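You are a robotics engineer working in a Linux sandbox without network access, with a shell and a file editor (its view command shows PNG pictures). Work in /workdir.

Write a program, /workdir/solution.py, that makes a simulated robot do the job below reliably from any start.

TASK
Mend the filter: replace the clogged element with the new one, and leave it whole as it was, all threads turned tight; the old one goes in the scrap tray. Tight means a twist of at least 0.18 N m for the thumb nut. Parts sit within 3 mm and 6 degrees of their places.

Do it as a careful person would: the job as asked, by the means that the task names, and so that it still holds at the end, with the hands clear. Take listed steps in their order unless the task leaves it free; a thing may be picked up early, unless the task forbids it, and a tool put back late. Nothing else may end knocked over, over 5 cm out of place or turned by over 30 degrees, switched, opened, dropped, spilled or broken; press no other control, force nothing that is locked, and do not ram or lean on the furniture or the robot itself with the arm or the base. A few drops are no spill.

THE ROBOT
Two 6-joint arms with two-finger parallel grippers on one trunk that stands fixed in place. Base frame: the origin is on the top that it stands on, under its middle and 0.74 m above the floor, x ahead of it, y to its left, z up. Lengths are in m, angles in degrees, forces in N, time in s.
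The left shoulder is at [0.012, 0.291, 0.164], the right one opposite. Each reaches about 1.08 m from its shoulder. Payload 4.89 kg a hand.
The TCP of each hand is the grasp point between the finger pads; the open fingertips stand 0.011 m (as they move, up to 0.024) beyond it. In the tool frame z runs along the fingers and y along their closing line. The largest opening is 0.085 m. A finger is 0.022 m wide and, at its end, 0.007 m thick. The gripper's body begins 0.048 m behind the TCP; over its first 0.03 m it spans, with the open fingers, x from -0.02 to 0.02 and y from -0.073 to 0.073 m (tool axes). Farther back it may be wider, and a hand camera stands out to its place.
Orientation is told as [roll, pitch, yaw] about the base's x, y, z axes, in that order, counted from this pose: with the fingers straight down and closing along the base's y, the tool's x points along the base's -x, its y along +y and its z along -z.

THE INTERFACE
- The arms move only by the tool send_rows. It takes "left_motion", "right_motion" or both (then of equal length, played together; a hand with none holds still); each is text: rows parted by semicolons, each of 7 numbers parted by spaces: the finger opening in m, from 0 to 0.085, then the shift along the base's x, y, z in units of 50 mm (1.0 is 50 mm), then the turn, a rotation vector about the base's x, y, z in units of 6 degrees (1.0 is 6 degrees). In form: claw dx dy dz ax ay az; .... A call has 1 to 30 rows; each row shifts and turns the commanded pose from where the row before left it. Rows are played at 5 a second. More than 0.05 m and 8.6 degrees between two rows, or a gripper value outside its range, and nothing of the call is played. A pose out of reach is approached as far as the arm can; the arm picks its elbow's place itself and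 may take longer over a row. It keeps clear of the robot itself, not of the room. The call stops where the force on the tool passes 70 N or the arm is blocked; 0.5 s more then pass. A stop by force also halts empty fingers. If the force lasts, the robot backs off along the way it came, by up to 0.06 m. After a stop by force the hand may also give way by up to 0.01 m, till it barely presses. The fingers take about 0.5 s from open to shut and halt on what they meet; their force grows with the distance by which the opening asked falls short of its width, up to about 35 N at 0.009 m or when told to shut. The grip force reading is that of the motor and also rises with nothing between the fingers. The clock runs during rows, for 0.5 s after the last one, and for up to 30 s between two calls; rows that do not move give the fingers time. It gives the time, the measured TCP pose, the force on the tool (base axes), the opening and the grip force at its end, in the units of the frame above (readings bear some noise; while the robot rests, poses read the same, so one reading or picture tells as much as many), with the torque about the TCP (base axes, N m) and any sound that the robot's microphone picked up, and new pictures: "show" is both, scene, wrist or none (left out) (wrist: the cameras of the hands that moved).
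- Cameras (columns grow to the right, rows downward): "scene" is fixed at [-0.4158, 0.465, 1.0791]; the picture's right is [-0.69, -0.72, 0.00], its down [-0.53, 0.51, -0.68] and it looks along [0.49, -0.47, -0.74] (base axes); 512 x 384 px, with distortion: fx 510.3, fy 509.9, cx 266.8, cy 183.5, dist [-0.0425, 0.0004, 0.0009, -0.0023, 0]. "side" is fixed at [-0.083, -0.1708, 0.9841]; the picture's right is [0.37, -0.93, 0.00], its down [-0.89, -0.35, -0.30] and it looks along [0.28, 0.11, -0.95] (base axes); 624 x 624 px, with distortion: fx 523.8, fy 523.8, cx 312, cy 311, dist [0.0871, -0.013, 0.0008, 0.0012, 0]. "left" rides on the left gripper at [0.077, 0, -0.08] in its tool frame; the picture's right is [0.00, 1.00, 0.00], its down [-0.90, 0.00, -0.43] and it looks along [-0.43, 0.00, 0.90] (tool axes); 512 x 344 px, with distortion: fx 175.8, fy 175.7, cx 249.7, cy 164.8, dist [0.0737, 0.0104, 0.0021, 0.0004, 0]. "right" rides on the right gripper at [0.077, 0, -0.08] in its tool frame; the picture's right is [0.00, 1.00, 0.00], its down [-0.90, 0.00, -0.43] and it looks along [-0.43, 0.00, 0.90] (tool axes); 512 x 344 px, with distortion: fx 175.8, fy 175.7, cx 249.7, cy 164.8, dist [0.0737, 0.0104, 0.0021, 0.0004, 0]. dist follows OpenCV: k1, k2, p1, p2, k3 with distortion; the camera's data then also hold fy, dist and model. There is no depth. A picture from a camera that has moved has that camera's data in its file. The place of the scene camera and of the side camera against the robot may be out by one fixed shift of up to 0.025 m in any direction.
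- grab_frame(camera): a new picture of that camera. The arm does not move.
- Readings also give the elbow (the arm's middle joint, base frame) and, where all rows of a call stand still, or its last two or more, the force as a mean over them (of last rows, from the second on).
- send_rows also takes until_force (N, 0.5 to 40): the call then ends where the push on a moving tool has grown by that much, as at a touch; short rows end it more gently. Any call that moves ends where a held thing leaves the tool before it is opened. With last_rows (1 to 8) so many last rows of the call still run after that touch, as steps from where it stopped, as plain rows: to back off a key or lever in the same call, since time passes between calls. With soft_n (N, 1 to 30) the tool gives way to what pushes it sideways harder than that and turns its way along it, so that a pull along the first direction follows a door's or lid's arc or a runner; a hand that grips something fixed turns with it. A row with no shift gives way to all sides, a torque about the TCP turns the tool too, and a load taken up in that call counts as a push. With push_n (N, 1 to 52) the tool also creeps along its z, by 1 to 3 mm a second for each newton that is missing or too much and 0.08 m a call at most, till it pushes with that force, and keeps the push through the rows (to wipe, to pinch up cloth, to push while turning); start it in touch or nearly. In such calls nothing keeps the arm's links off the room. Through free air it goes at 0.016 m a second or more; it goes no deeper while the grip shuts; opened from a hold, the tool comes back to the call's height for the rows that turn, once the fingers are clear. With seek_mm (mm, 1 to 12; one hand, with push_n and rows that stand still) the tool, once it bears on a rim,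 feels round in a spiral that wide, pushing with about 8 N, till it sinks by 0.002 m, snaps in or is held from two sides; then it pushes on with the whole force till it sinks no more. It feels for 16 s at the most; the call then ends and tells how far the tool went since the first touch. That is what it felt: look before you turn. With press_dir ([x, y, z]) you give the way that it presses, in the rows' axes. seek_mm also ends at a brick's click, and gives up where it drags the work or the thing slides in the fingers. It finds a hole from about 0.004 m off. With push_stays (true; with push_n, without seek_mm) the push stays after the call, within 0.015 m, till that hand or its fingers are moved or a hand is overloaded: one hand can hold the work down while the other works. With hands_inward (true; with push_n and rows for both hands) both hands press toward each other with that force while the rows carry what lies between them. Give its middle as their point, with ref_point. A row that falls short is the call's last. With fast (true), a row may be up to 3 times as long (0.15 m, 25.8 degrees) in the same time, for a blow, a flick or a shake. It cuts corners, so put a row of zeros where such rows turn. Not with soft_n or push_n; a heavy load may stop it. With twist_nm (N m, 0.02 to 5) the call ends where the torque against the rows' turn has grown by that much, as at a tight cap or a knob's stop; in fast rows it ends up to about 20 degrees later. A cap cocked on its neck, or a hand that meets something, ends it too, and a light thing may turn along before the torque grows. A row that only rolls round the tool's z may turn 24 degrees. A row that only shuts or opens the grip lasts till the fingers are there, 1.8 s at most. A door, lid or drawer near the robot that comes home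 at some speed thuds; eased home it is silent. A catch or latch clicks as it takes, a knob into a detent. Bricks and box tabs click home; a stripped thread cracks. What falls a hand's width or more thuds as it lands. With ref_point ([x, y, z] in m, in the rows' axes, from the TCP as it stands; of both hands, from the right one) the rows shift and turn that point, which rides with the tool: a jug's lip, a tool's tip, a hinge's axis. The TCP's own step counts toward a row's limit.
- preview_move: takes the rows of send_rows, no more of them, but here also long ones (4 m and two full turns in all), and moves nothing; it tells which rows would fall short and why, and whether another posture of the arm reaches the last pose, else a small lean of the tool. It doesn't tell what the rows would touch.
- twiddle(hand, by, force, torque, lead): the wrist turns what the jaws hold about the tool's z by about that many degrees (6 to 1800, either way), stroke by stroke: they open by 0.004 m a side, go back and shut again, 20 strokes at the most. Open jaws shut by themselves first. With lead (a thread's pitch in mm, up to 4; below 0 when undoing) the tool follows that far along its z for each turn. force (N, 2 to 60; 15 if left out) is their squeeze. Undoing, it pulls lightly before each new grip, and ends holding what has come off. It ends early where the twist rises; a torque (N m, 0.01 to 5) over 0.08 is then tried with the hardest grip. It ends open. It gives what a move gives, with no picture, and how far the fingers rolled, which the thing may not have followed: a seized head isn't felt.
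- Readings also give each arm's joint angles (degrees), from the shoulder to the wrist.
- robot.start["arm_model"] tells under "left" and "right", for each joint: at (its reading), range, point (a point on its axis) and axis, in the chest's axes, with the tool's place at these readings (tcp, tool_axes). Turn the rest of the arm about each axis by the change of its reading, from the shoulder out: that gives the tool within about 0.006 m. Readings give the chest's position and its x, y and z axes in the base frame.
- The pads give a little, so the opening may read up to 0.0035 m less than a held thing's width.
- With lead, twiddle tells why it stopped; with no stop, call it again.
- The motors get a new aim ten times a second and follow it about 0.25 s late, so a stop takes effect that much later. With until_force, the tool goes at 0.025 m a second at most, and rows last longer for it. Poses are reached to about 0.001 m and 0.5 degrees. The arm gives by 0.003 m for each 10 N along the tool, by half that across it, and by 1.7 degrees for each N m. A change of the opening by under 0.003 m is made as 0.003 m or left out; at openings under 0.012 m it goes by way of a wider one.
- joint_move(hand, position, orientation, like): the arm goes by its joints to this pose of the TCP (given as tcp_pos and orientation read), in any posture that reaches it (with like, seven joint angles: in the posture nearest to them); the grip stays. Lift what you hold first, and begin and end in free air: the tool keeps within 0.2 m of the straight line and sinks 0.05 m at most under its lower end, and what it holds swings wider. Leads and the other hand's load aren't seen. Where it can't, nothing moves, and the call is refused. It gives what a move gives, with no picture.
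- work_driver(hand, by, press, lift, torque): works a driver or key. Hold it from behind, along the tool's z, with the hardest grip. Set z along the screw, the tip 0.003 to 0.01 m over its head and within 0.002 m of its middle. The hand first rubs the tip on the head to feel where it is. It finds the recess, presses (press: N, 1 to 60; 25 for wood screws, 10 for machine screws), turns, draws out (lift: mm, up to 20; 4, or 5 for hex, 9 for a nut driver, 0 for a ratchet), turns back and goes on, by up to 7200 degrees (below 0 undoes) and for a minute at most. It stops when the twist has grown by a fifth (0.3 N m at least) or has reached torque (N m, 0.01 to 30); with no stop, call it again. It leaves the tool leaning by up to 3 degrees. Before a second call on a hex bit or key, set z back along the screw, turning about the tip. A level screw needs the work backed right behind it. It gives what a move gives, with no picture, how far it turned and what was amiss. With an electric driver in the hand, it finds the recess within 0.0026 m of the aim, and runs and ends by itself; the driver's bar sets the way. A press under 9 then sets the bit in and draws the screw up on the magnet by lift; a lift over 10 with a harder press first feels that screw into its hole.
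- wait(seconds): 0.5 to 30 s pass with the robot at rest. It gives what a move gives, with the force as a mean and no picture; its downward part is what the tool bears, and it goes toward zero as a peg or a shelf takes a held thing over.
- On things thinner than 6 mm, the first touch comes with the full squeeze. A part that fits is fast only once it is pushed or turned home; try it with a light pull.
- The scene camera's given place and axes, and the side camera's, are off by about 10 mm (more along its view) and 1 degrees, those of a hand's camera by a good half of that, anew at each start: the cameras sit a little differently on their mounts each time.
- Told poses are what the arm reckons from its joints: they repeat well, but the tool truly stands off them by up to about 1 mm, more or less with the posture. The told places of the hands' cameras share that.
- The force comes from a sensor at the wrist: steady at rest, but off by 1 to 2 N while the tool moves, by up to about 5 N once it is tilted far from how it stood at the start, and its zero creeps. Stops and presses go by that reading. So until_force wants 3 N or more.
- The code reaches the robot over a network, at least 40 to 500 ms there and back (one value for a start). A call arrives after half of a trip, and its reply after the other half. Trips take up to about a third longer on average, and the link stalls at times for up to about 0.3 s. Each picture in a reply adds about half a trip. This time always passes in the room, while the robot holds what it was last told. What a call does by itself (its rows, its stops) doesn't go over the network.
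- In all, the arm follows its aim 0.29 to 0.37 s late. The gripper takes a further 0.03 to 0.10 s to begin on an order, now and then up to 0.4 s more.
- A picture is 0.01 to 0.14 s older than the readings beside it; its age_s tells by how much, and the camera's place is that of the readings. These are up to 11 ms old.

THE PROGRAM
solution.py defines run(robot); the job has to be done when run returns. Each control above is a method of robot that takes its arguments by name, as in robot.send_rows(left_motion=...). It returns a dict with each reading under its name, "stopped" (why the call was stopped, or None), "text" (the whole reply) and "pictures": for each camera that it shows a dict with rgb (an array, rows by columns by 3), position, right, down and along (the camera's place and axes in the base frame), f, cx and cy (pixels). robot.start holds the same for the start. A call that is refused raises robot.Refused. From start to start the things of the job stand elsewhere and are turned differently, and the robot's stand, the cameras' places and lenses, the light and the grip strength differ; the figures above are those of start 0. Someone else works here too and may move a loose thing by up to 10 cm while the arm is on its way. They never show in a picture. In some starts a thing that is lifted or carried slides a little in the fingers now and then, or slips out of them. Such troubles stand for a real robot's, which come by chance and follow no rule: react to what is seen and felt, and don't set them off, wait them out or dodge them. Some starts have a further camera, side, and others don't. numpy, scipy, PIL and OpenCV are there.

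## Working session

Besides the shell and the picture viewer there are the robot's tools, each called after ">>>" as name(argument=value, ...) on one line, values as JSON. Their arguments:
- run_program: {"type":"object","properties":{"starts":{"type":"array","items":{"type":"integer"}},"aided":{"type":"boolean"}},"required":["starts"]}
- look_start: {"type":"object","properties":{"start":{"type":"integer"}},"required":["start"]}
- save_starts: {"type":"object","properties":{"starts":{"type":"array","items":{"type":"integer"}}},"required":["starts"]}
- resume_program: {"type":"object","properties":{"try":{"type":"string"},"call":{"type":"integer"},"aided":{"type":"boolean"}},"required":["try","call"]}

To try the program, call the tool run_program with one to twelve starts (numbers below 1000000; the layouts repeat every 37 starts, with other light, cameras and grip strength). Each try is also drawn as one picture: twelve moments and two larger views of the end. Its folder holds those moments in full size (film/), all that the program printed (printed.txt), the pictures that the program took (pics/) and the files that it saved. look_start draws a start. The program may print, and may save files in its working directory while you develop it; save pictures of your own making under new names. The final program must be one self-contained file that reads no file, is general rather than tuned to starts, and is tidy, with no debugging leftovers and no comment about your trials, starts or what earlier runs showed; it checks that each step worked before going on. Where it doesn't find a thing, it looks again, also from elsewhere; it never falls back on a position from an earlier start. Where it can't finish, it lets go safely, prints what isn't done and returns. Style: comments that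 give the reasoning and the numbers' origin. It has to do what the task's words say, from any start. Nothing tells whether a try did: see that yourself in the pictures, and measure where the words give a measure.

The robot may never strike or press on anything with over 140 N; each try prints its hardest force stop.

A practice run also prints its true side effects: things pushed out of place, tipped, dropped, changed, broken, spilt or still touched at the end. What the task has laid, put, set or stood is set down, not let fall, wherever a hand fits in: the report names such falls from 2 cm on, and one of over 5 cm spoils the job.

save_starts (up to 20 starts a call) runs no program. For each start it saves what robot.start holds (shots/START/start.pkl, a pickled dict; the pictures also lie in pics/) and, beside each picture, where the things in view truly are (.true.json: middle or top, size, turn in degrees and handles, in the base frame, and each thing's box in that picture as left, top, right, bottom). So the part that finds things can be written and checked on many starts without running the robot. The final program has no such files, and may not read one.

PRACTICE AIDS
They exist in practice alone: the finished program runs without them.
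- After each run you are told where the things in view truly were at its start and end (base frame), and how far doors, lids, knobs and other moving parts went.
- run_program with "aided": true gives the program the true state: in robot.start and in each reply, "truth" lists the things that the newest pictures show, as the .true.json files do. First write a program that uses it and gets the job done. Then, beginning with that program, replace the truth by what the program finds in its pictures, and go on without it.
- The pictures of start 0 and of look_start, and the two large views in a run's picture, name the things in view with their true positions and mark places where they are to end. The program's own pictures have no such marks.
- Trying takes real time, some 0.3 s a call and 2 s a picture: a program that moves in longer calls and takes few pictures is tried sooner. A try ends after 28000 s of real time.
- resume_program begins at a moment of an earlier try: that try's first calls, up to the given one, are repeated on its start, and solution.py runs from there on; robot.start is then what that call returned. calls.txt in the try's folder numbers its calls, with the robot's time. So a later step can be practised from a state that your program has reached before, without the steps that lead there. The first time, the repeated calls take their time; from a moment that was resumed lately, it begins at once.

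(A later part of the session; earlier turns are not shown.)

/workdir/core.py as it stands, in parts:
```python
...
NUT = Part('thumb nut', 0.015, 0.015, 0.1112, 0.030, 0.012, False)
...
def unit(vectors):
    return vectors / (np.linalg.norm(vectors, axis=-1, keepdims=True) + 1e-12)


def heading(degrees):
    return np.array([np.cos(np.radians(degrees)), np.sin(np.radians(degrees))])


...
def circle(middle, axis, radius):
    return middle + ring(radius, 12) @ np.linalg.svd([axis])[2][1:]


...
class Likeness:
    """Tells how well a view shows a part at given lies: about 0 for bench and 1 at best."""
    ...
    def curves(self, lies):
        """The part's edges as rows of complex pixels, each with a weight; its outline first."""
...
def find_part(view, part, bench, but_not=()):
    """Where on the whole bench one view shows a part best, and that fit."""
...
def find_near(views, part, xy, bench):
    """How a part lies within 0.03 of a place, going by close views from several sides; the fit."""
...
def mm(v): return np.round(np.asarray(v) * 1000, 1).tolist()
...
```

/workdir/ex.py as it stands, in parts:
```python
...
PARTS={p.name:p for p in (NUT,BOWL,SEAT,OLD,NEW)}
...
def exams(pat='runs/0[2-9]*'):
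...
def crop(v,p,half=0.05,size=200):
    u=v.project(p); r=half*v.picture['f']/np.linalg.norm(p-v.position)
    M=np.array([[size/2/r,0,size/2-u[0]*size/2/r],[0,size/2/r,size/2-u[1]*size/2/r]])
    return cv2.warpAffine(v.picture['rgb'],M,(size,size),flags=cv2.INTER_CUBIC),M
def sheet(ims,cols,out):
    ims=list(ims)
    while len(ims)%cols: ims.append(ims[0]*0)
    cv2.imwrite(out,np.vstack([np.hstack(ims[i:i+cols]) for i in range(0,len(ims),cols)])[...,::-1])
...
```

View /workdir/v/a.png

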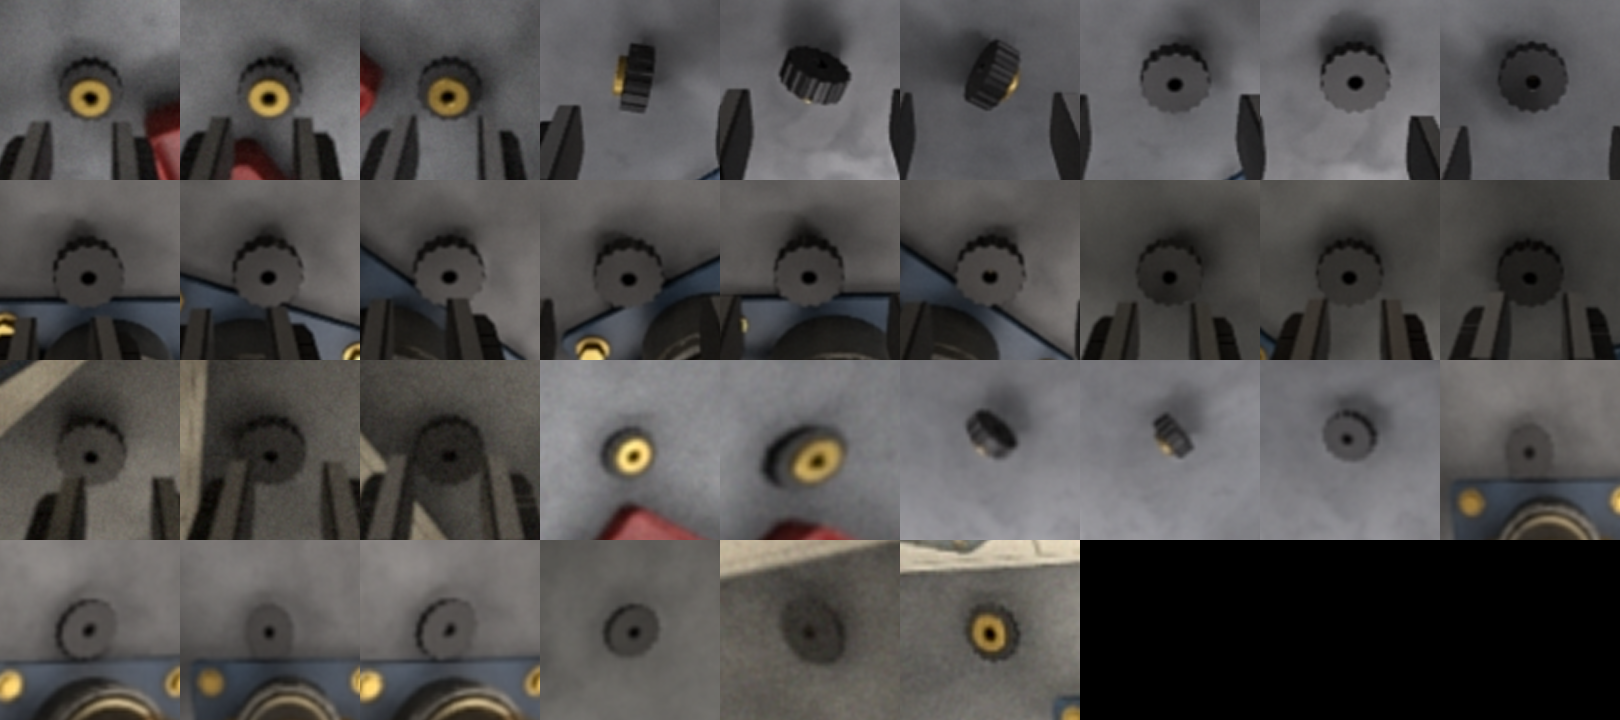

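```bash
cd /workdir; nproc; cat > bench_see.py <<'E'
import os; os.environ['OMP_NUM_THREADS']=os.environ['OPENBLAS_NUM_THREADS']='1'
from ex import *
import core,sys,multiprocessing as mp
cv2.setNumThreads(1)
PAT=os.environ.get('PAT','runs/0[2-9][0-9]*')
ES=[e for e in exams(PAT) if e['truth']]
def true_lie(e):
    t=e['truth']; tilt=np.radians(t.get('tilt') or 0)
    return np.r_[t['centre'],np.sin(tilt)*heading(t['yaw']+90),np.cos(tilt)]
def wrong(e,lie):
    T=true_lie(e); d=np.linalg.norm(lie[:3]-T[:3])*1000
    a=np.degrees(np.arccos(np.clip([lie[5],T[5]],-1,1)))
    if e['part'].reversible: a=np.minimum(a,180-a)
    da=abs(a[0]-a[1])
    if abs(T[5])<0.7: da=max(da,np.degrees(np.arccos(min(1,abs(unit(lie[3:5])@unit(T[3:5]))))))
    return d,da
def close(i):
    e=ES[i]; out=[]; T=true_lie(e); b=e['bench']
    lie,fit=find_near(e['views'],e['part'],e['xy'],b)
    there=np.linalg.norm(T[:2]-e['xy'])
    if there<0.03: out.append(('T',e['id'],e['part'].name,fit,*wrong(e,lie),e['truth'].get('tilt')))
    elif there>0.065: out.append(('F',e['id'],e['part'].name,fit,0,0,mm(lie[:3])))
    if np.linalg.norm(e['xy']-b.stud)<0.09 or i%3==0:
      for p in PARTS.values():
        if p is not e['part'] and not (p in b.lies and np.linalg.norm(b.lies[p][:2]-e['xy'])<0.1):
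            old=dict(b.lies); b.lies.pop(p,None); b.lies[e['part']]=T
            lie,fit=find_near(e['views'],p,e['xy'],b); b.lies=old
            out.append(('F',e['id'],p.name,fit,0,0,mm(lie[:3])))
    return out
def over(i):
    e=ES[i]; T=true_lie(e); ref=[]; fits=[]
    for k in range(3):
        lie,fit=find_part(e['views'][0],e['part'],e['bench'],ref)
        if lie is None: break
        fits.append(round(float(fit),2))
        if np.linalg.norm(lie[:2]-T[:2])<0.025: return (e['id'],e['part'].name,k,fits,e['truth'].get('tilt'))
        ref.append(lie[:2])
    return (e['id'],e['part'].name,9,fits,e['truth'].get('tilt'),e['truth']['centre'])
def main(which='co'):
  with mp.Pool() as P:
    if 'c' in which:
      R=sum(P.map(close,[i for i,e in enumerate(ES) if e['kind']=='close'],1),[])
      for p in PARTS:
        t=sorted(r[3] for r in R if r[0]=='T' and r[2]==p); f=sorted([r for r in R if r[0]=='F' and r[2]==p],key=lambda r:-r[3])
        print(p,len(t),'true',np.round(t[:4],2),'med',round(np.median(t),2),'| false',len(f),[(r[1],round(float(r[3]),2),r[6]) for r in f[:2]])
      print('  bad',[(r[1],r[2][:5],round(float(r[3]),2),round(r[4]),round(r[5]),r[6]) for r in R if r[0]=='T' and (r[4]>4 or r[5]>10)])
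    if 'o' in which:
      R=P.map(over,[i for i,e in enumerate(ES) if e['kind']=='over'],1)
      for p in PARTS:
        r=[x for x in R if x[1]==p]
        if r: print(p,len(r),'first',sum(x[2]==0 for x in r),'true',sorted(x[3][-1] for x in r if x[2]<9)[:3],[x[:1]+x[2:] for x in r if x[2]])
if __name__=='__main__': main(*sys.argv[1:])
E
time python3 bench_see.py
```

```text
2
thumb nut 8 true [0.27 0.29 0.35 0.37] med 0.37 | false 23 [('028_9_1', 0.46, [146.7, -57.4, 22.0]), ('028_7_4', 0.41, [142.4, 32.1, 19.4])]
bowl 5 true [0.5  0.59 0.69 0.71] med 0.69 | false 23 [('028_2_0', 0.23, [144.1, -12.6, 56.5]), ('028_7_3', 0.22, [292.5, -217.6, 42.5])]
spring seat 11 true [0.69 0.78 0.78 0.78] med 0.83 | false 17 [('028_2_0', 0.53, [150.3, 36.6, 16.7]), ('028_7_3', 0.45, [296.7, -197.8, 18.4])]
clogged element 14 true [0.44 0.48 0.52 0.53] med 0.58 | false 14 [('028_8_1', 0.28, [165.8, 137.5, 28.3]), ('028_8_3', 0.25, [169.4, 79.0, 59.1])]
new element 7 true [0.77 0.79 0.8  0.83] med 0.83 | false 28 [('029_8_1', 0.34, [149.5, 89.5, 98.1]), ('028_8_0', 0.34, [148.5, 86.1, 89.8])]
  bad [('029_12_1', 'clogg', 0.44, 5, 23, 90), ('029_2_22', 'thumb', 0.35, 11, 90, 90), ('029_2_24', 'thumb', 0.27, 7, 1, 0), ('029_4_2', 'thumb', 0.29, 20, 71, 0), ('029_4_5', 'thumb', 0.44, 29, 123, 0), ('029_7_4', 'bowl', 0.5, 7, 6, 90), ('029_8_6', 'sprin', 0.78, 1, 53, 124), ('029_8_15', 'clogg', 0.56, 7, 5, 0)]
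thumb nut 12 first 4 true [0.58, 0.59, 0.6] [('029_2_18', 1, [0.65, 0.61], 180), ('029_2_21', 1, [0.63, 0.6], 90), ('029_2_23', 1, [0.65, 0.59], 0), ('029_4_0', 9, [0.59, 0.57, 0.59], 0, [0.204, 0.001, 0.008]), ('029_4_1', 9, [0.6, 0.59, 0.65], 0, [0.204, 0.001, 0.008]), ('029_4_3', 9, [0.57, 0.57, 0.59], 0, [0.204, 0.001, 0.008]), ('029_4_4', 9, [0.6, 0.58, 0.58], 0, [0.204, 0.001, 0.008]), ('029_9_0', 2, [0.59, 0.63, 0.58], 180)]
bowl 6 first 6 true [0.32, 0.39, 0.71] []
spring seat 12 first 10 true [0.52, 0.94, 0.94] [('029_8_4', 9, [0.69, 0.47, 0.45], 124, [0.035, 0.162, 0.011]), ('029_8_5', 1, [0.66, 0.52], 124)]
clogged element 17 first 17 true [0.43, 0.48, 0.56] []
new element 7 first 7 true [0.45, 0.85, 0.89] []
real	1m59.123s
user	3m31.183s
sys	0m7.793s
```

```bash
cd /workdir; cat > t7.py <<'E'
from bench_see import *
N=[e for e in ES if e['part'] is NUT and e['kind']=='close' and np.linalg.norm(e['xy']-e['truth']['centre'][:2])<0.03]
ims=[]
for e in N[1:8]:
    v=e['views'][0]; T=true_lie(e)
    row=[]
    for sig,mode in ((0,0),(0.0008,0),(0.0008,1),(0.0013,1)):
        px=np.linalg.norm(v.position-T[:3])/v.picture['f']
        sh=cv2.GaussianBlur(v.shades,(0,0),sig/px) if sig else v.shades
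        dy,dx=np.gradient(sh,axis=(0,1)); edge=((dx+1j*dy)**2).sum(-1)
        if mode==0: edge/=ndimage.maximum_filter(np.abs(edge),5)+0.04**2
        else: edge/=np.abs(edge)+0.02**2
        hsv=np.dstack([(np.angle(edge)%(2*np.pi))/np.pi*90,255+0*edge.real,255*np.abs(edge)]).astype(np.uint8)
        im,M=crop(v,T[:3],0.035,170)
        row.append(cv2.warpAffine(cv2.cvtColor(hsv,cv2.COLOR_HSV2RGB),M,(170,170)))
    im=im.copy()
    for c,w in Likeness(v,NUT,v.clear).curves(T[None]):
        if np.all(w):
            for p in c[0]: q=M@[p.real,p.imag,1]; cv2.circle(im,(int(q[0]),int(q[1])),1,(255,0,0),-1)
    ims.append(np.vstack([im]+row))
    print(e['id'],round(px*1000,2),[round(float(Likeness(w,NUT,w.clear)(T[None])[0]),2) for w in e['views']])
sheet(ims,7,'v/a.png')
E
python3 t7.py
```

```text
029_2_19 0.92 [0.57, 0.55, 0.58]
029_2_22 0.88 [0.22, 0.09, 0.09]
029_2_24 0.95 [0.12, 0.06, 0.2]
029_4_2 0.91 [0.16, 0.16, 0.2]
029_4_5 0.94 [0.19, 0.23, 0.19]
029_7_1 0.91 [0.39, 0.29, 0.49]
029_8_19 0.93 [0.23, 0.31, 0.35]
```

View /workdir/v/a.png

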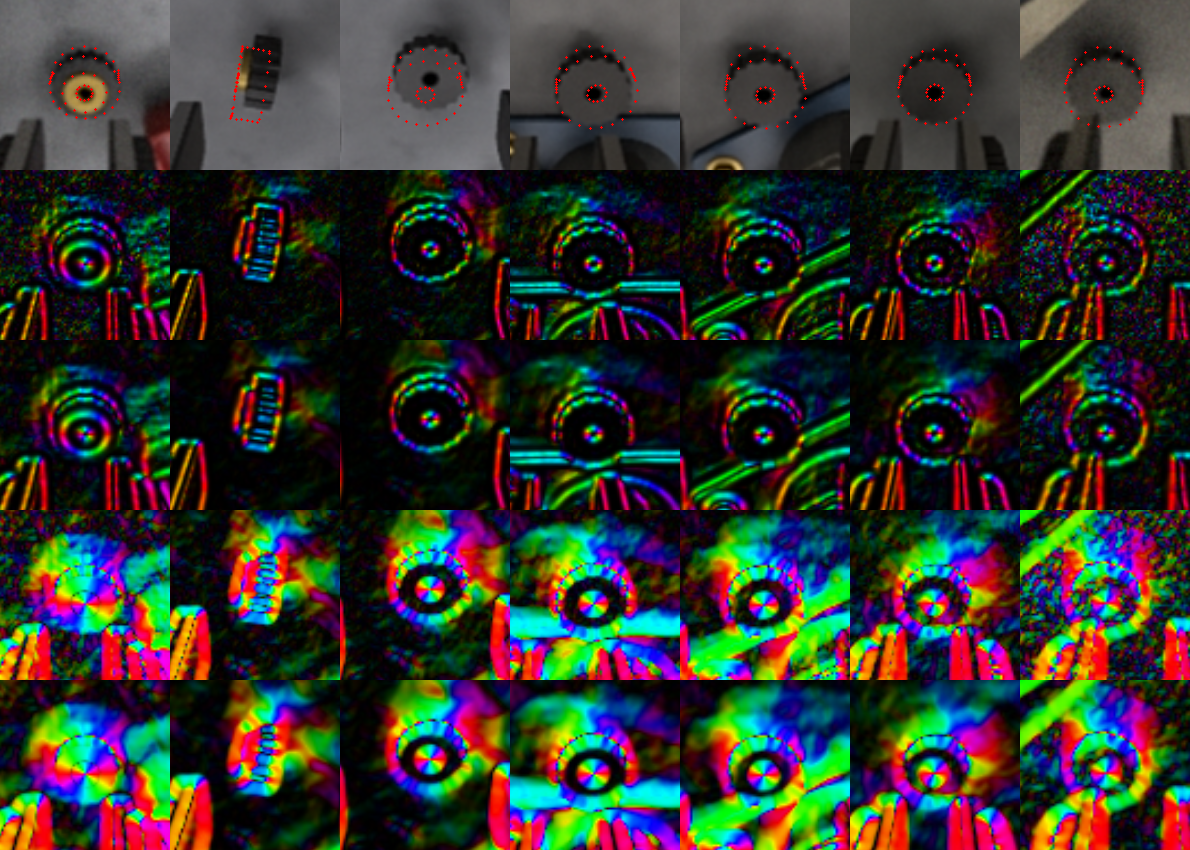

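```bash
cd /workdir; ls; cat build.sh; wc -l src/*; cat src/a_geom.py
```

```text
__pycache__
bench_see.py
build.sh
core.py
data.py
ex.py
f_data.py
f_drop.py
feas.py
geo.py
ih.sh
lib0.py
lib1.py
lie.py
log.txt
mont.py
pics
rs.sh
runs
shots
shots.py
solution.py
src
src_v1
start0
sub.py
t1.py
t2.py
t3.py
t4.py
t5.py
t6.py
t7.py
tab.py
truth.py
tv.py
v
#!/bin/bash
cd /workdir; cat src/0_*.py src/[a-e]_*.py > core.py 2>/dev/null; true
  378 src/a_geom.py
  390 src/b_see.py
  119 src/c_hand.py
  724 src/d_job.py
   48 src/e_dev.py
 1659 total
import contextlib
import itertools
from dataclasses import dataclass

import cv2
import numpy as np
from scipy import ndimage, optimize
from scipy.spatial.transform import Rotation

# ---------------------------------------------------------------------------------------------
# Sizes. Metres, degrees and newtons in the base frame; the bench top is z = 0.
# A pose is [x, y, z, roll, pitch, yaw] of the TCP; a positive pitch raises the hand's camera.
# A lie is [x, y, z] of a part's middle and then its axis, from its foot to its top.
# ---------------------------------------------------------------------------------------------


@dataclass(frozen=True)
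class Part:
    """A round part that sits on the filter's stud."""
    name: str
    radius: float   # outer radius
    height: float
    home: float     # height of its top when it sits in its place on the filter
    width: float    # diameter where the fingers take it
    bite: float     # how far below its top the fingertips reach
    reversible: bool    # whether its two ends are alike


# The stack from the top down. The bites give the pads a hold without touching the part below.
NUT = Part('thumb nut', 0.015, 0.015, 0.1112, 0.030, 0.012, False)
BOWL = Part('bowl', 0.0265, 0.0645, 0.0965, 0.053, 0.024, False)
SEAT = Part('spring seat', 0.015, 0.012, 0.092, 0.019, 0.008, False)
OLD = Part('clogged element', 0.020, 0.048, 0.080, 0.040, 0.022, True)
NEW = Part('new element', 0.020, 0.048, 0.080, 0.040, 0.022, True)
STACK = (NUT, BOWL, SEAT, OLD)
TIGHT = 0.18        # N m, as the task asks of the nut

BENCH_EDGE = -0.08  # x of the edge behind the robot
STUD_TOP = 0.108
HOUSING_RADIUS, HOUSING_TOP = 0.031, 0.036
PLATE = np.array([0.04, 0.06])          # half sizes of the filter's blue base plate
PLATE_TOP, BOLT_TOP, PIPE_TOP = 0.006, 0.012, 0.025
TRAY = np.array([0.065, 0.05])          # half sizes of the scrap tray, over its walls
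TRAY_RIM, TRAY_FLOOR, TRAY_WALL = 0.026, 0.004, 0.006
# The leaflet is an A3 card leaning on a strut. Its frame lies at the middle of its lower edge.
CARD_HALF, CARD_LEAN, CARD_TOP, CARD_BACK = 0.21, 0.145, 0.265, 0.193

# The arm's lengths, from robot.start["arm_model"].
SHOULDER = np.array([0.06, 0.42, 0.164])
UPPER_ARM, FOREARM, WRIST_ASIDE, WRIST_AHEAD, WRIST_UP = 0.425, 0.392, 0.134, 0.1, 0.242
FOLDED = 0.16       # the elbow's stop keeps the wrist at least this far from the shoulder
ROLL_LIMIT = 170    # the last joint ends at 175 degrees
PITCHES = -35, 50   # between these the camera and the wrist stay off the bench
WALL_LIMIT = 0.38   # the wall stands about 0.5 ahead; the wrist goes no farther than this
UP = np.array([0.0, 0.0, 1.0])

AMPLE = 0.025       # a clearance beyond which more is not worth a detour
CARRY = 0.015       # the clearance at which a part is carried over the bench and past things
SCANT = 0.003       # the least clearance at which a move is still made


def pose_at(xy, z, yaw, pitch=0.0):
    return np.array([xy[0], xy[1], z, 0.0, pitch, yaw])


def tool_axes(poses):
    """The tool's axes, as columns, at one pose or at many."""
    turn = Rotation.from_euler('xyz', np.asarray(poses)[..., 3:], degrees=True)
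    return turn.as_matrix() * [-1, 1, -1]


def unit(vectors):
    return vectors / (np.linalg.norm(vectors, axis=-1, keepdims=True) + 1e-12)


def heading(degrees):
    return np.array([np.cos(np.radians(degrees)), np.sin(np.radians(degrees))])


def ring(radius, count=24):
    return radius * heading(np.arange(count) * 360 / count).T


def circle(middle, axis, radius):
    return middle + ring(radius, 12) @ np.linalg.svd([axis])[2][1:]


def raised(xy, z):
    return np.concatenate([xy, np.broadcast_to(z, np.shape(xy)[:-1])[..., None]], -1)


def into(points, frame):
    """The xy of points in the frame (x, y, turn) of a thing that stands on the bench."""
    c, s = heading(frame[2])
    return (points[..., :2] - frame[:2]) @ np.array([[c, -s], [s, c]])


def out_of(points, frame):
    c, s = heading(frame[2])
    return np.asarray(points) @ np.array([[c, s], [-s, c]]) + frame[:2]


def tip_reach(opening):
    """How far the fingertips stand beyond the TCP: their linkage swings forward as it shuts."""
    return np.interp(opening, [0, 0.018, 0.03, 0.04, 0.053, 0.07, 0.085],
                     [0.0244, 0.0244, 0.0237, 0.0226, 0.0205, 0.0165, 0.011])


def tip_drop(opening, pitch):
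    """How far below the TCP the lowest corner of a finger, 0.022 wide, is."""
    return heading(abs(pitch)) @ [tip_reach(opening), 0.011]


def lifted(pose, rise):
    return pose + [0, 0, rise, 0, 0, 0]


def grip_height(part, top):
    """The TCP's height for holding a part whose top lies at the given height."""
    return top - part.bite + tip_reach(part.width)


def standing(part, xy, top=None):
    """The lie of an upright part: on the bench, unless the height of its top is given."""
    return np.r_[xy, (top or part.height) - part.height / 2, UP]


def top_of(part, lie):
    return lie[2] + part.height / 2


def rest_height(part, axes):
    """How high the middle of a part is above what it rests on, with its axis so tilted."""
    up = axes[..., 2]
    across = np.sqrt(np.maximum(1 - up ** 2, 0))
    rims = [(part.radius, 0), (part.width / 2, part.height)]
    return np.max([r * across + (part.height / 2 - level) * up for r, level in rims], 0)


@dataclass
class Load:
    """A part in the fingers."""
    part: Part
    width: float        # between the pads
    lie: np.ndarray     # in the tool's frame

    @classmethod
    def by_top(cls, part):
        depth = tip_reach(part.width) - part.bite + part.height / 2
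        return cls(part, part.width, np.array([0, 0, depth, 0, 0, -1.0]))

    def way_up(self):
        """How to set it down as upright as the wrist allows: (pitch, the tilt left, next hold).

        The next hold is the pitch and the change of yaw with which to take it again, or None.
        """
        x, y, z = self.lie[3:]
        if abs(y) > 0.7:    # held by its ends, it can only be moved
            return 0, 100, (-20, -90 * np.sign(y))
        wanted = np.degrees(np.arctan2(x, -z))
        pitch = np.clip(5 * round(wanted / 5), *PITCHES)
        if abs(wanted - pitch) < 26:    # every part falls back on its foot from over 30 degrees
            return pitch, abs(wanted - pitch), None
        return pitch, abs(wanted - pitch), (-20 if wanted > pitch else 35, 0)


def holds(part, lie, floor):
    """Ways to take a part however it lies, as (pose, load, cost). The fingers close level.

    The cost is mainly the tilt that would be left on setting the part down.
    """
    on_end = abs(lie[5]) > 0.9
    along = np.degrees(np.arctan2(lie[4], lie[3]))
    axes = [lie[3:], -lie[3:]] if part.reversible and not on_end else [lie[3:]]
    turns, pitches = range(-450, 451, 15 if on_end else 90), (-35, -20, 0, 20, 35)
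    for axis, turn, pitch, aside in itertools.product(axes, turns, pitches, (0, -0.006, 0.006)):
        pose = pose_at([0, 0], 0, along + turn, pitch)
        tool = tool_axes(pose)
        if abs(tool[:, 1] @ axis) > 0.7:
            width, point = part.height, lie[:3]
        else:   # a hold near the end that is to be uppermost keeps the hand off the bench
            width = 2 * part.radius
            point = lie[:3] + axis * np.sign(axis[2] + 0.7) * max(part.height / 2 - 0.014, 0)
        # The point comes 8 mm in from the fingertips; the pads are wide enough to be set aside.
        pose[:3] = point + tool @ [aside, 0, 0.008 - tip_reach(width)]
        pose[2] = max(pose[2], floor + 0.002 + tip_drop(width, pitch))
        load = Load(part, width, np.r_[(lie[:3] - pose[:3]) @ tool, axis @ tool])
        yield pose, load, max(load.way_up()[1], 10) + abs(pitch) / 10 + 1000 * abs(aside)


# ---------------------------------------------------------------------------------------------
# Keeping clear. The robot minds only its own links, so the arm is modelled as a set of balls
# and everything round it by its distance function.
# ---------------------------------------------------------------------------------------------


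def rod_distance(points, a, b):
    along = np.sum((points - a) * (b - a), -1) / np.sum((b - a) ** 2, -1)
    return np.linalg.norm(points - a - np.clip(along, 0, 1)[..., None] * (b - a), axis=-1)


def block_distance(*excess):
    """Distance from a block, given how far the points lie outside it along each of its axes."""
    excess = np.stack(excess)
    return np.linalg.norm(np.maximum(excess, 0), axis=0) + np.minimum(excess.max(0), 0)


def post_distance(points, xy, radius, top):
    return block_distance(np.linalg.norm(points[..., :2] - xy, axis=-1) - radius,
                          points[..., 2] - top)


def part_distance(points, part, lie):
    along = (points - lie[:3]) @ lie[3:]
    across = np.linalg.norm(points - lie[:3] - along[..., None] * lie[3:], axis=-1)
    return block_distance(across - part.radius, np.abs(along) - part.height / 2)


def box_distance(points, frame, half, top):
    flat = np.abs(into(points, frame)) - half
    return block_distance(flat[..., 0], flat[..., 1], points[..., 2] - top)


def card_distance(points, frame):
    """Distance from the leaflet, taken as a solid wedge from its face back to its strut."""
    back, along = np.moveaxis(into(points, frame), -1, 0)
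    section, ridge = np.stack([back, points[..., 2]], -1), np.array([CARD_LEAN, CARD_TOP])
    skin = np.minimum(rod_distance(section, np.zeros(2), ridge),
                      rod_distance(section, np.array([CARD_BACK, 0]), ridge))
    inside = points[..., 2] < np.interp(back, [0, CARD_LEAN, CARD_BACK], [0, CARD_TOP, 0])
    return block_distance(np.where(inside, -skin, skin), np.abs(along) - CARD_HALF)


def mast_distance(points):
    """Distance from the robot's own camera mast: its foot, its bracket and its leaning pole."""
    foot = post_distance(points, np.zeros(2), 0.053, 0.09)
    bracket = box_distance(points, np.array([-0.03, 0, 0]), [0.096, 0.021], 0.102) - 0.005
    pole = rod_distance(points, np.array([0.01, 0, 0.1]), np.array([-0.1, 0, 0.75])) - 0.022
    return np.minimum(np.minimum(foot, bracket), pole)


def arm_rods(side, poses):
    """The arm's links as rods (end, end, radius), and how well each pose lies within reach."""
    camera, _, fingers = np.moveaxis(tool_axes(poses), -1, 0)
    wrist = poses[:, :3] - WRIST_UP * fingers
    shoulder = np.tile(SHOULDER * [1, side, 1], (len(poses), 1))
    dx, dy = (wrist - shoulder)[:, :2].T
    swing = np.arctan2(dy, dx) + side * np.arcsin(np.minimum(WRIST_ASIDE / np.hypot(dx, dy), 1))
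    ahead = np.c_[np.cos(swing), np.sin(swing), 0 * swing]
    inward = side * np.cross(ahead, UP)
    link = unit(side * np.cross(inward, fingers))
    cuff = wrist - WRIST_AHEAD * link - WRIST_ASIDE * inward
    far, high = np.sum((cuff - shoulder) * ahead, 1), (cuff - shoulder)[:, 2]
    span = np.hypot(far, high)
    bend = (UPPER_ARM ** 2 + span ** 2 - FOREARM ** 2) / (2 * UPPER_ARM * span)
    lean = np.arctan2(far, high) - np.arccos(np.clip(bend, -1, 1))
    elbow = shoulder + UPPER_ARM * (np.sin(lean)[:, None] * ahead + np.cos(lean)[:, None] * UP)
    rods = [(shoulder - 0.16 * UP, shoulder + 0.02 * UP, 0.065),
            (shoulder + 0.04 * inward, shoulder + 0.155 * inward, 0.06),
            (shoulder + 0.138 * inward, elbow + 0.138 * inward, 0.052),
            (elbow + 0.02 * inward, elbow + 0.15 * inward, 0.058),
            (elbow, cuff, 0.043),
            (cuff - 0.013 * inward, cuff + WRIST_ASIDE * inward, 0.042),
            (cuff + WRIST_ASIDE * inward, wrist + 0.01 * link, 0.042),
            (wrist - 0.02 * fingers, wrist + 0.15 * fingers, 0.044)]
    roll = np.arctan2(np.sum(np.cross(link, camera) * fingers, 1), -np.sum(link * camera, 1))
    roll = np.degrees(roll)
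    roll += 360 * np.round((poses[:, 5] - np.degrees(swing) - roll) / 360)
    within = (span > FOLDED) & (span < UPPER_ARM + FOREARM - 0.02) & (np.abs(roll) < ROLL_LIMIT)
    return rods, within & (wrist[:, 0] < WALL_LIMIT)


def finger_balls(opening):
    """Rows [x, y, z, radius] in the tool's frame: for the two fingers, and for their links."""
    tip, half = tip_reach(opening), opening / 2
    finger = [[x, half + r - 0.001, tip - back, r] for x in (-0.007, 0, 0.007)
              for back, r in ((0.004, 0.005), (0.013, 0.005), (0.022, 0.006), (0.032, 0.007))]
    links = [[0, half + 0.011, tip - 0.045, 0.014], [0, half + 0.02, tip - 0.055, 0.015],
             [0, 0.6 * half + 0.031, -0.058, 0.02], [0, 0.3 * half + 0.04, -0.08, 0.022]]
    return [balls + [[x, -y, z, r] for x, y, z, r in balls] for balls in (finger, links)]


def hand_balls(opening, load):
    """The balls of the whole hand, and how many of them, counted from the first, work low down."""
    low, links = finger_balls(opening)
    if load:
        part, middle, axis = load.part, load.lie[:3], load.lie[3:]
        levels = np.linspace(-1, 1, 5) * (part.height / 2 - 0.004)
        low += [[*point, 0.004] for level in levels
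                for point in circle(middle + level * axis, axis, part.radius - 0.004)]
    camera = [[0.082, 0, -0.09, 0.032], [0.05, 0, -0.125, 0.025]]
    return np.array(low + links + camera), len(low)


class Bench:
    """What stands on the bench, as far as it is known."""

    def __init__(self):
        self.card = self.tray = self.plate = None   # frames (x, y, turn)
        self.lies = {}                              # of the parts that are not in a hand

    @property
    def stud(self):
        return self.plate[:2]

    def on_stud(self, lie):
        return np.linalg.norm(lie[:2] - self.stud) < 0.008 and lie[5] > 0.9

    def in_tray(self, points, inset=0.0):
        return (np.abs(into(points, self.tray)) < TRAY - TRAY_WALL - inset).all(-1)

    def floor(self, part, xy):
        """The height of what this part would rest on at these places."""
        off = np.linalg.norm(xy - self.stud, axis=-1)
        tops = [TRAY_FLOOR * self.in_tray(xy), HOUSING_TOP * (off < HOUSING_RADIUS),
                PLATE_TOP * (np.abs(into(xy, self.plate)) < PLATE).all(-1)]
        tops += [other.home * (off < other.radius) for other, lie in self.lies.items()
                 if self.on_stud(lie)]
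        return np.where(off < 0.005, part.home - part.height, np.max(tops, 0))

    def distance(self, points, ignore=()):
        """From the nearest thing; `ignore` may name parts, 'tray' and 'filter' (with its parts)."""
        gaps = [mast_distance(points)]
        if self.card is not None:
            gaps.append(card_distance(points, self.card) - 0.004)   # its place is less sure
        if self.tray is not None and 'tray' not in ignore:
            hollow = box_distance(points, self.tray, TRAY - TRAY_WALL, 1)
            gaps.append(np.maximum(box_distance(points, self.tray, TRAY, TRAY_RIM), -hollow))
        if self.plate is not None and 'filter' not in ignore:
            gaps += [box_distance(points, self.plate, PLATE + 0.002, BOLT_TOP),
                     box_distance(points, self.plate, [0.01, PLATE[1] + 0.002], PIPE_TOP),
                     post_distance(points, self.stud, HOUSING_RADIUS, HOUSING_TOP),
                     post_distance(points, self.stud, 0.004, STUD_TOP)]
        gaps += [part_distance(points, part, lie) for part, lie in self.lies.items()
                 if part not in ignore and not ('filter' in ignore and self.on_stud(lie))]
        return np.min(gaps, 0)

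    def clearance(self, side, poses, opening, other, load=None, ignore=()):
        """The room round one arm at each pose, the other arm being at the pose `other`.

        With 'bench' in `ignore` the fingers and their load may go down to the bench.
        """
        poses = np.atleast_2d(poses)
        rods, within = arm_rods(side, poses)
        balls, low = hand_balls(opening, load)
        hand = poses[:, None, :3] + np.einsum('nij,bj->nbi', tool_axes(poses), balls[:, :3])
        links = [np.linspace(a, b, 9, axis=1) for a, b, _ in rods[1:]]
        points = np.concatenate([hand] + links, 1)
        radii = np.r_[balls[:, 3], np.repeat([r for _, _, r in rods[1:]], 9)]
        gaps = self.distance(points, ignore)
        first = low if 'bench' in ignore else 0
        gaps[:, first:] = np.minimum(gaps[:, first:], points[:, first:, 2])
        # The robot stops short of its own links by about a centimetre.
        for a, b, r in arm_rods(-side, other[None])[0]:
            gaps = np.minimum(gaps, rod_distance(points, a, b) - r - 0.01)
        gaps = np.minimum(gaps, np.linalg.norm(points - other[:3] - 0.05 * UP, axis=-1) - 0.12)
        for a, b, r in rods[:3]:
            own = rod_distance(hand, a[:, None], b[:, None]) - r - 0.01
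            gaps[:, :len(balls)] = np.minimum(gaps[:, :len(balls)], own)
        return np.where(within, (gaps - radii).min(1), -1.0)


def between(*poses, step=0.012, turn=8):
    """Poses close together along the straight legs through the given ones."""
    legs = [np.array(poses[:1])]
    for a, b in zip(poses, poses[1:]):
        count = max(np.linalg.norm(b[:3] - a[:3]) / step, np.abs(b[3:] - a[3:]).max() / turn)
        legs.append(np.linspace(a, b, int(count) + 2)[1:])
    return np.concatenate(legs)


def bends(path):
    """The poses of a path at which it does not just go straight on."""
    path = np.array(path)
    path = path[np.r_[True, np.abs(np.diff(path, axis=0)).max(1) > 1e-6]]
    steps = np.diff(path, axis=0)
    turning = np.abs(np.diff(steps, axis=0)).max(1) > 1e-6
    return [path[0], *path[1:-1][turning], path[-1]]
```

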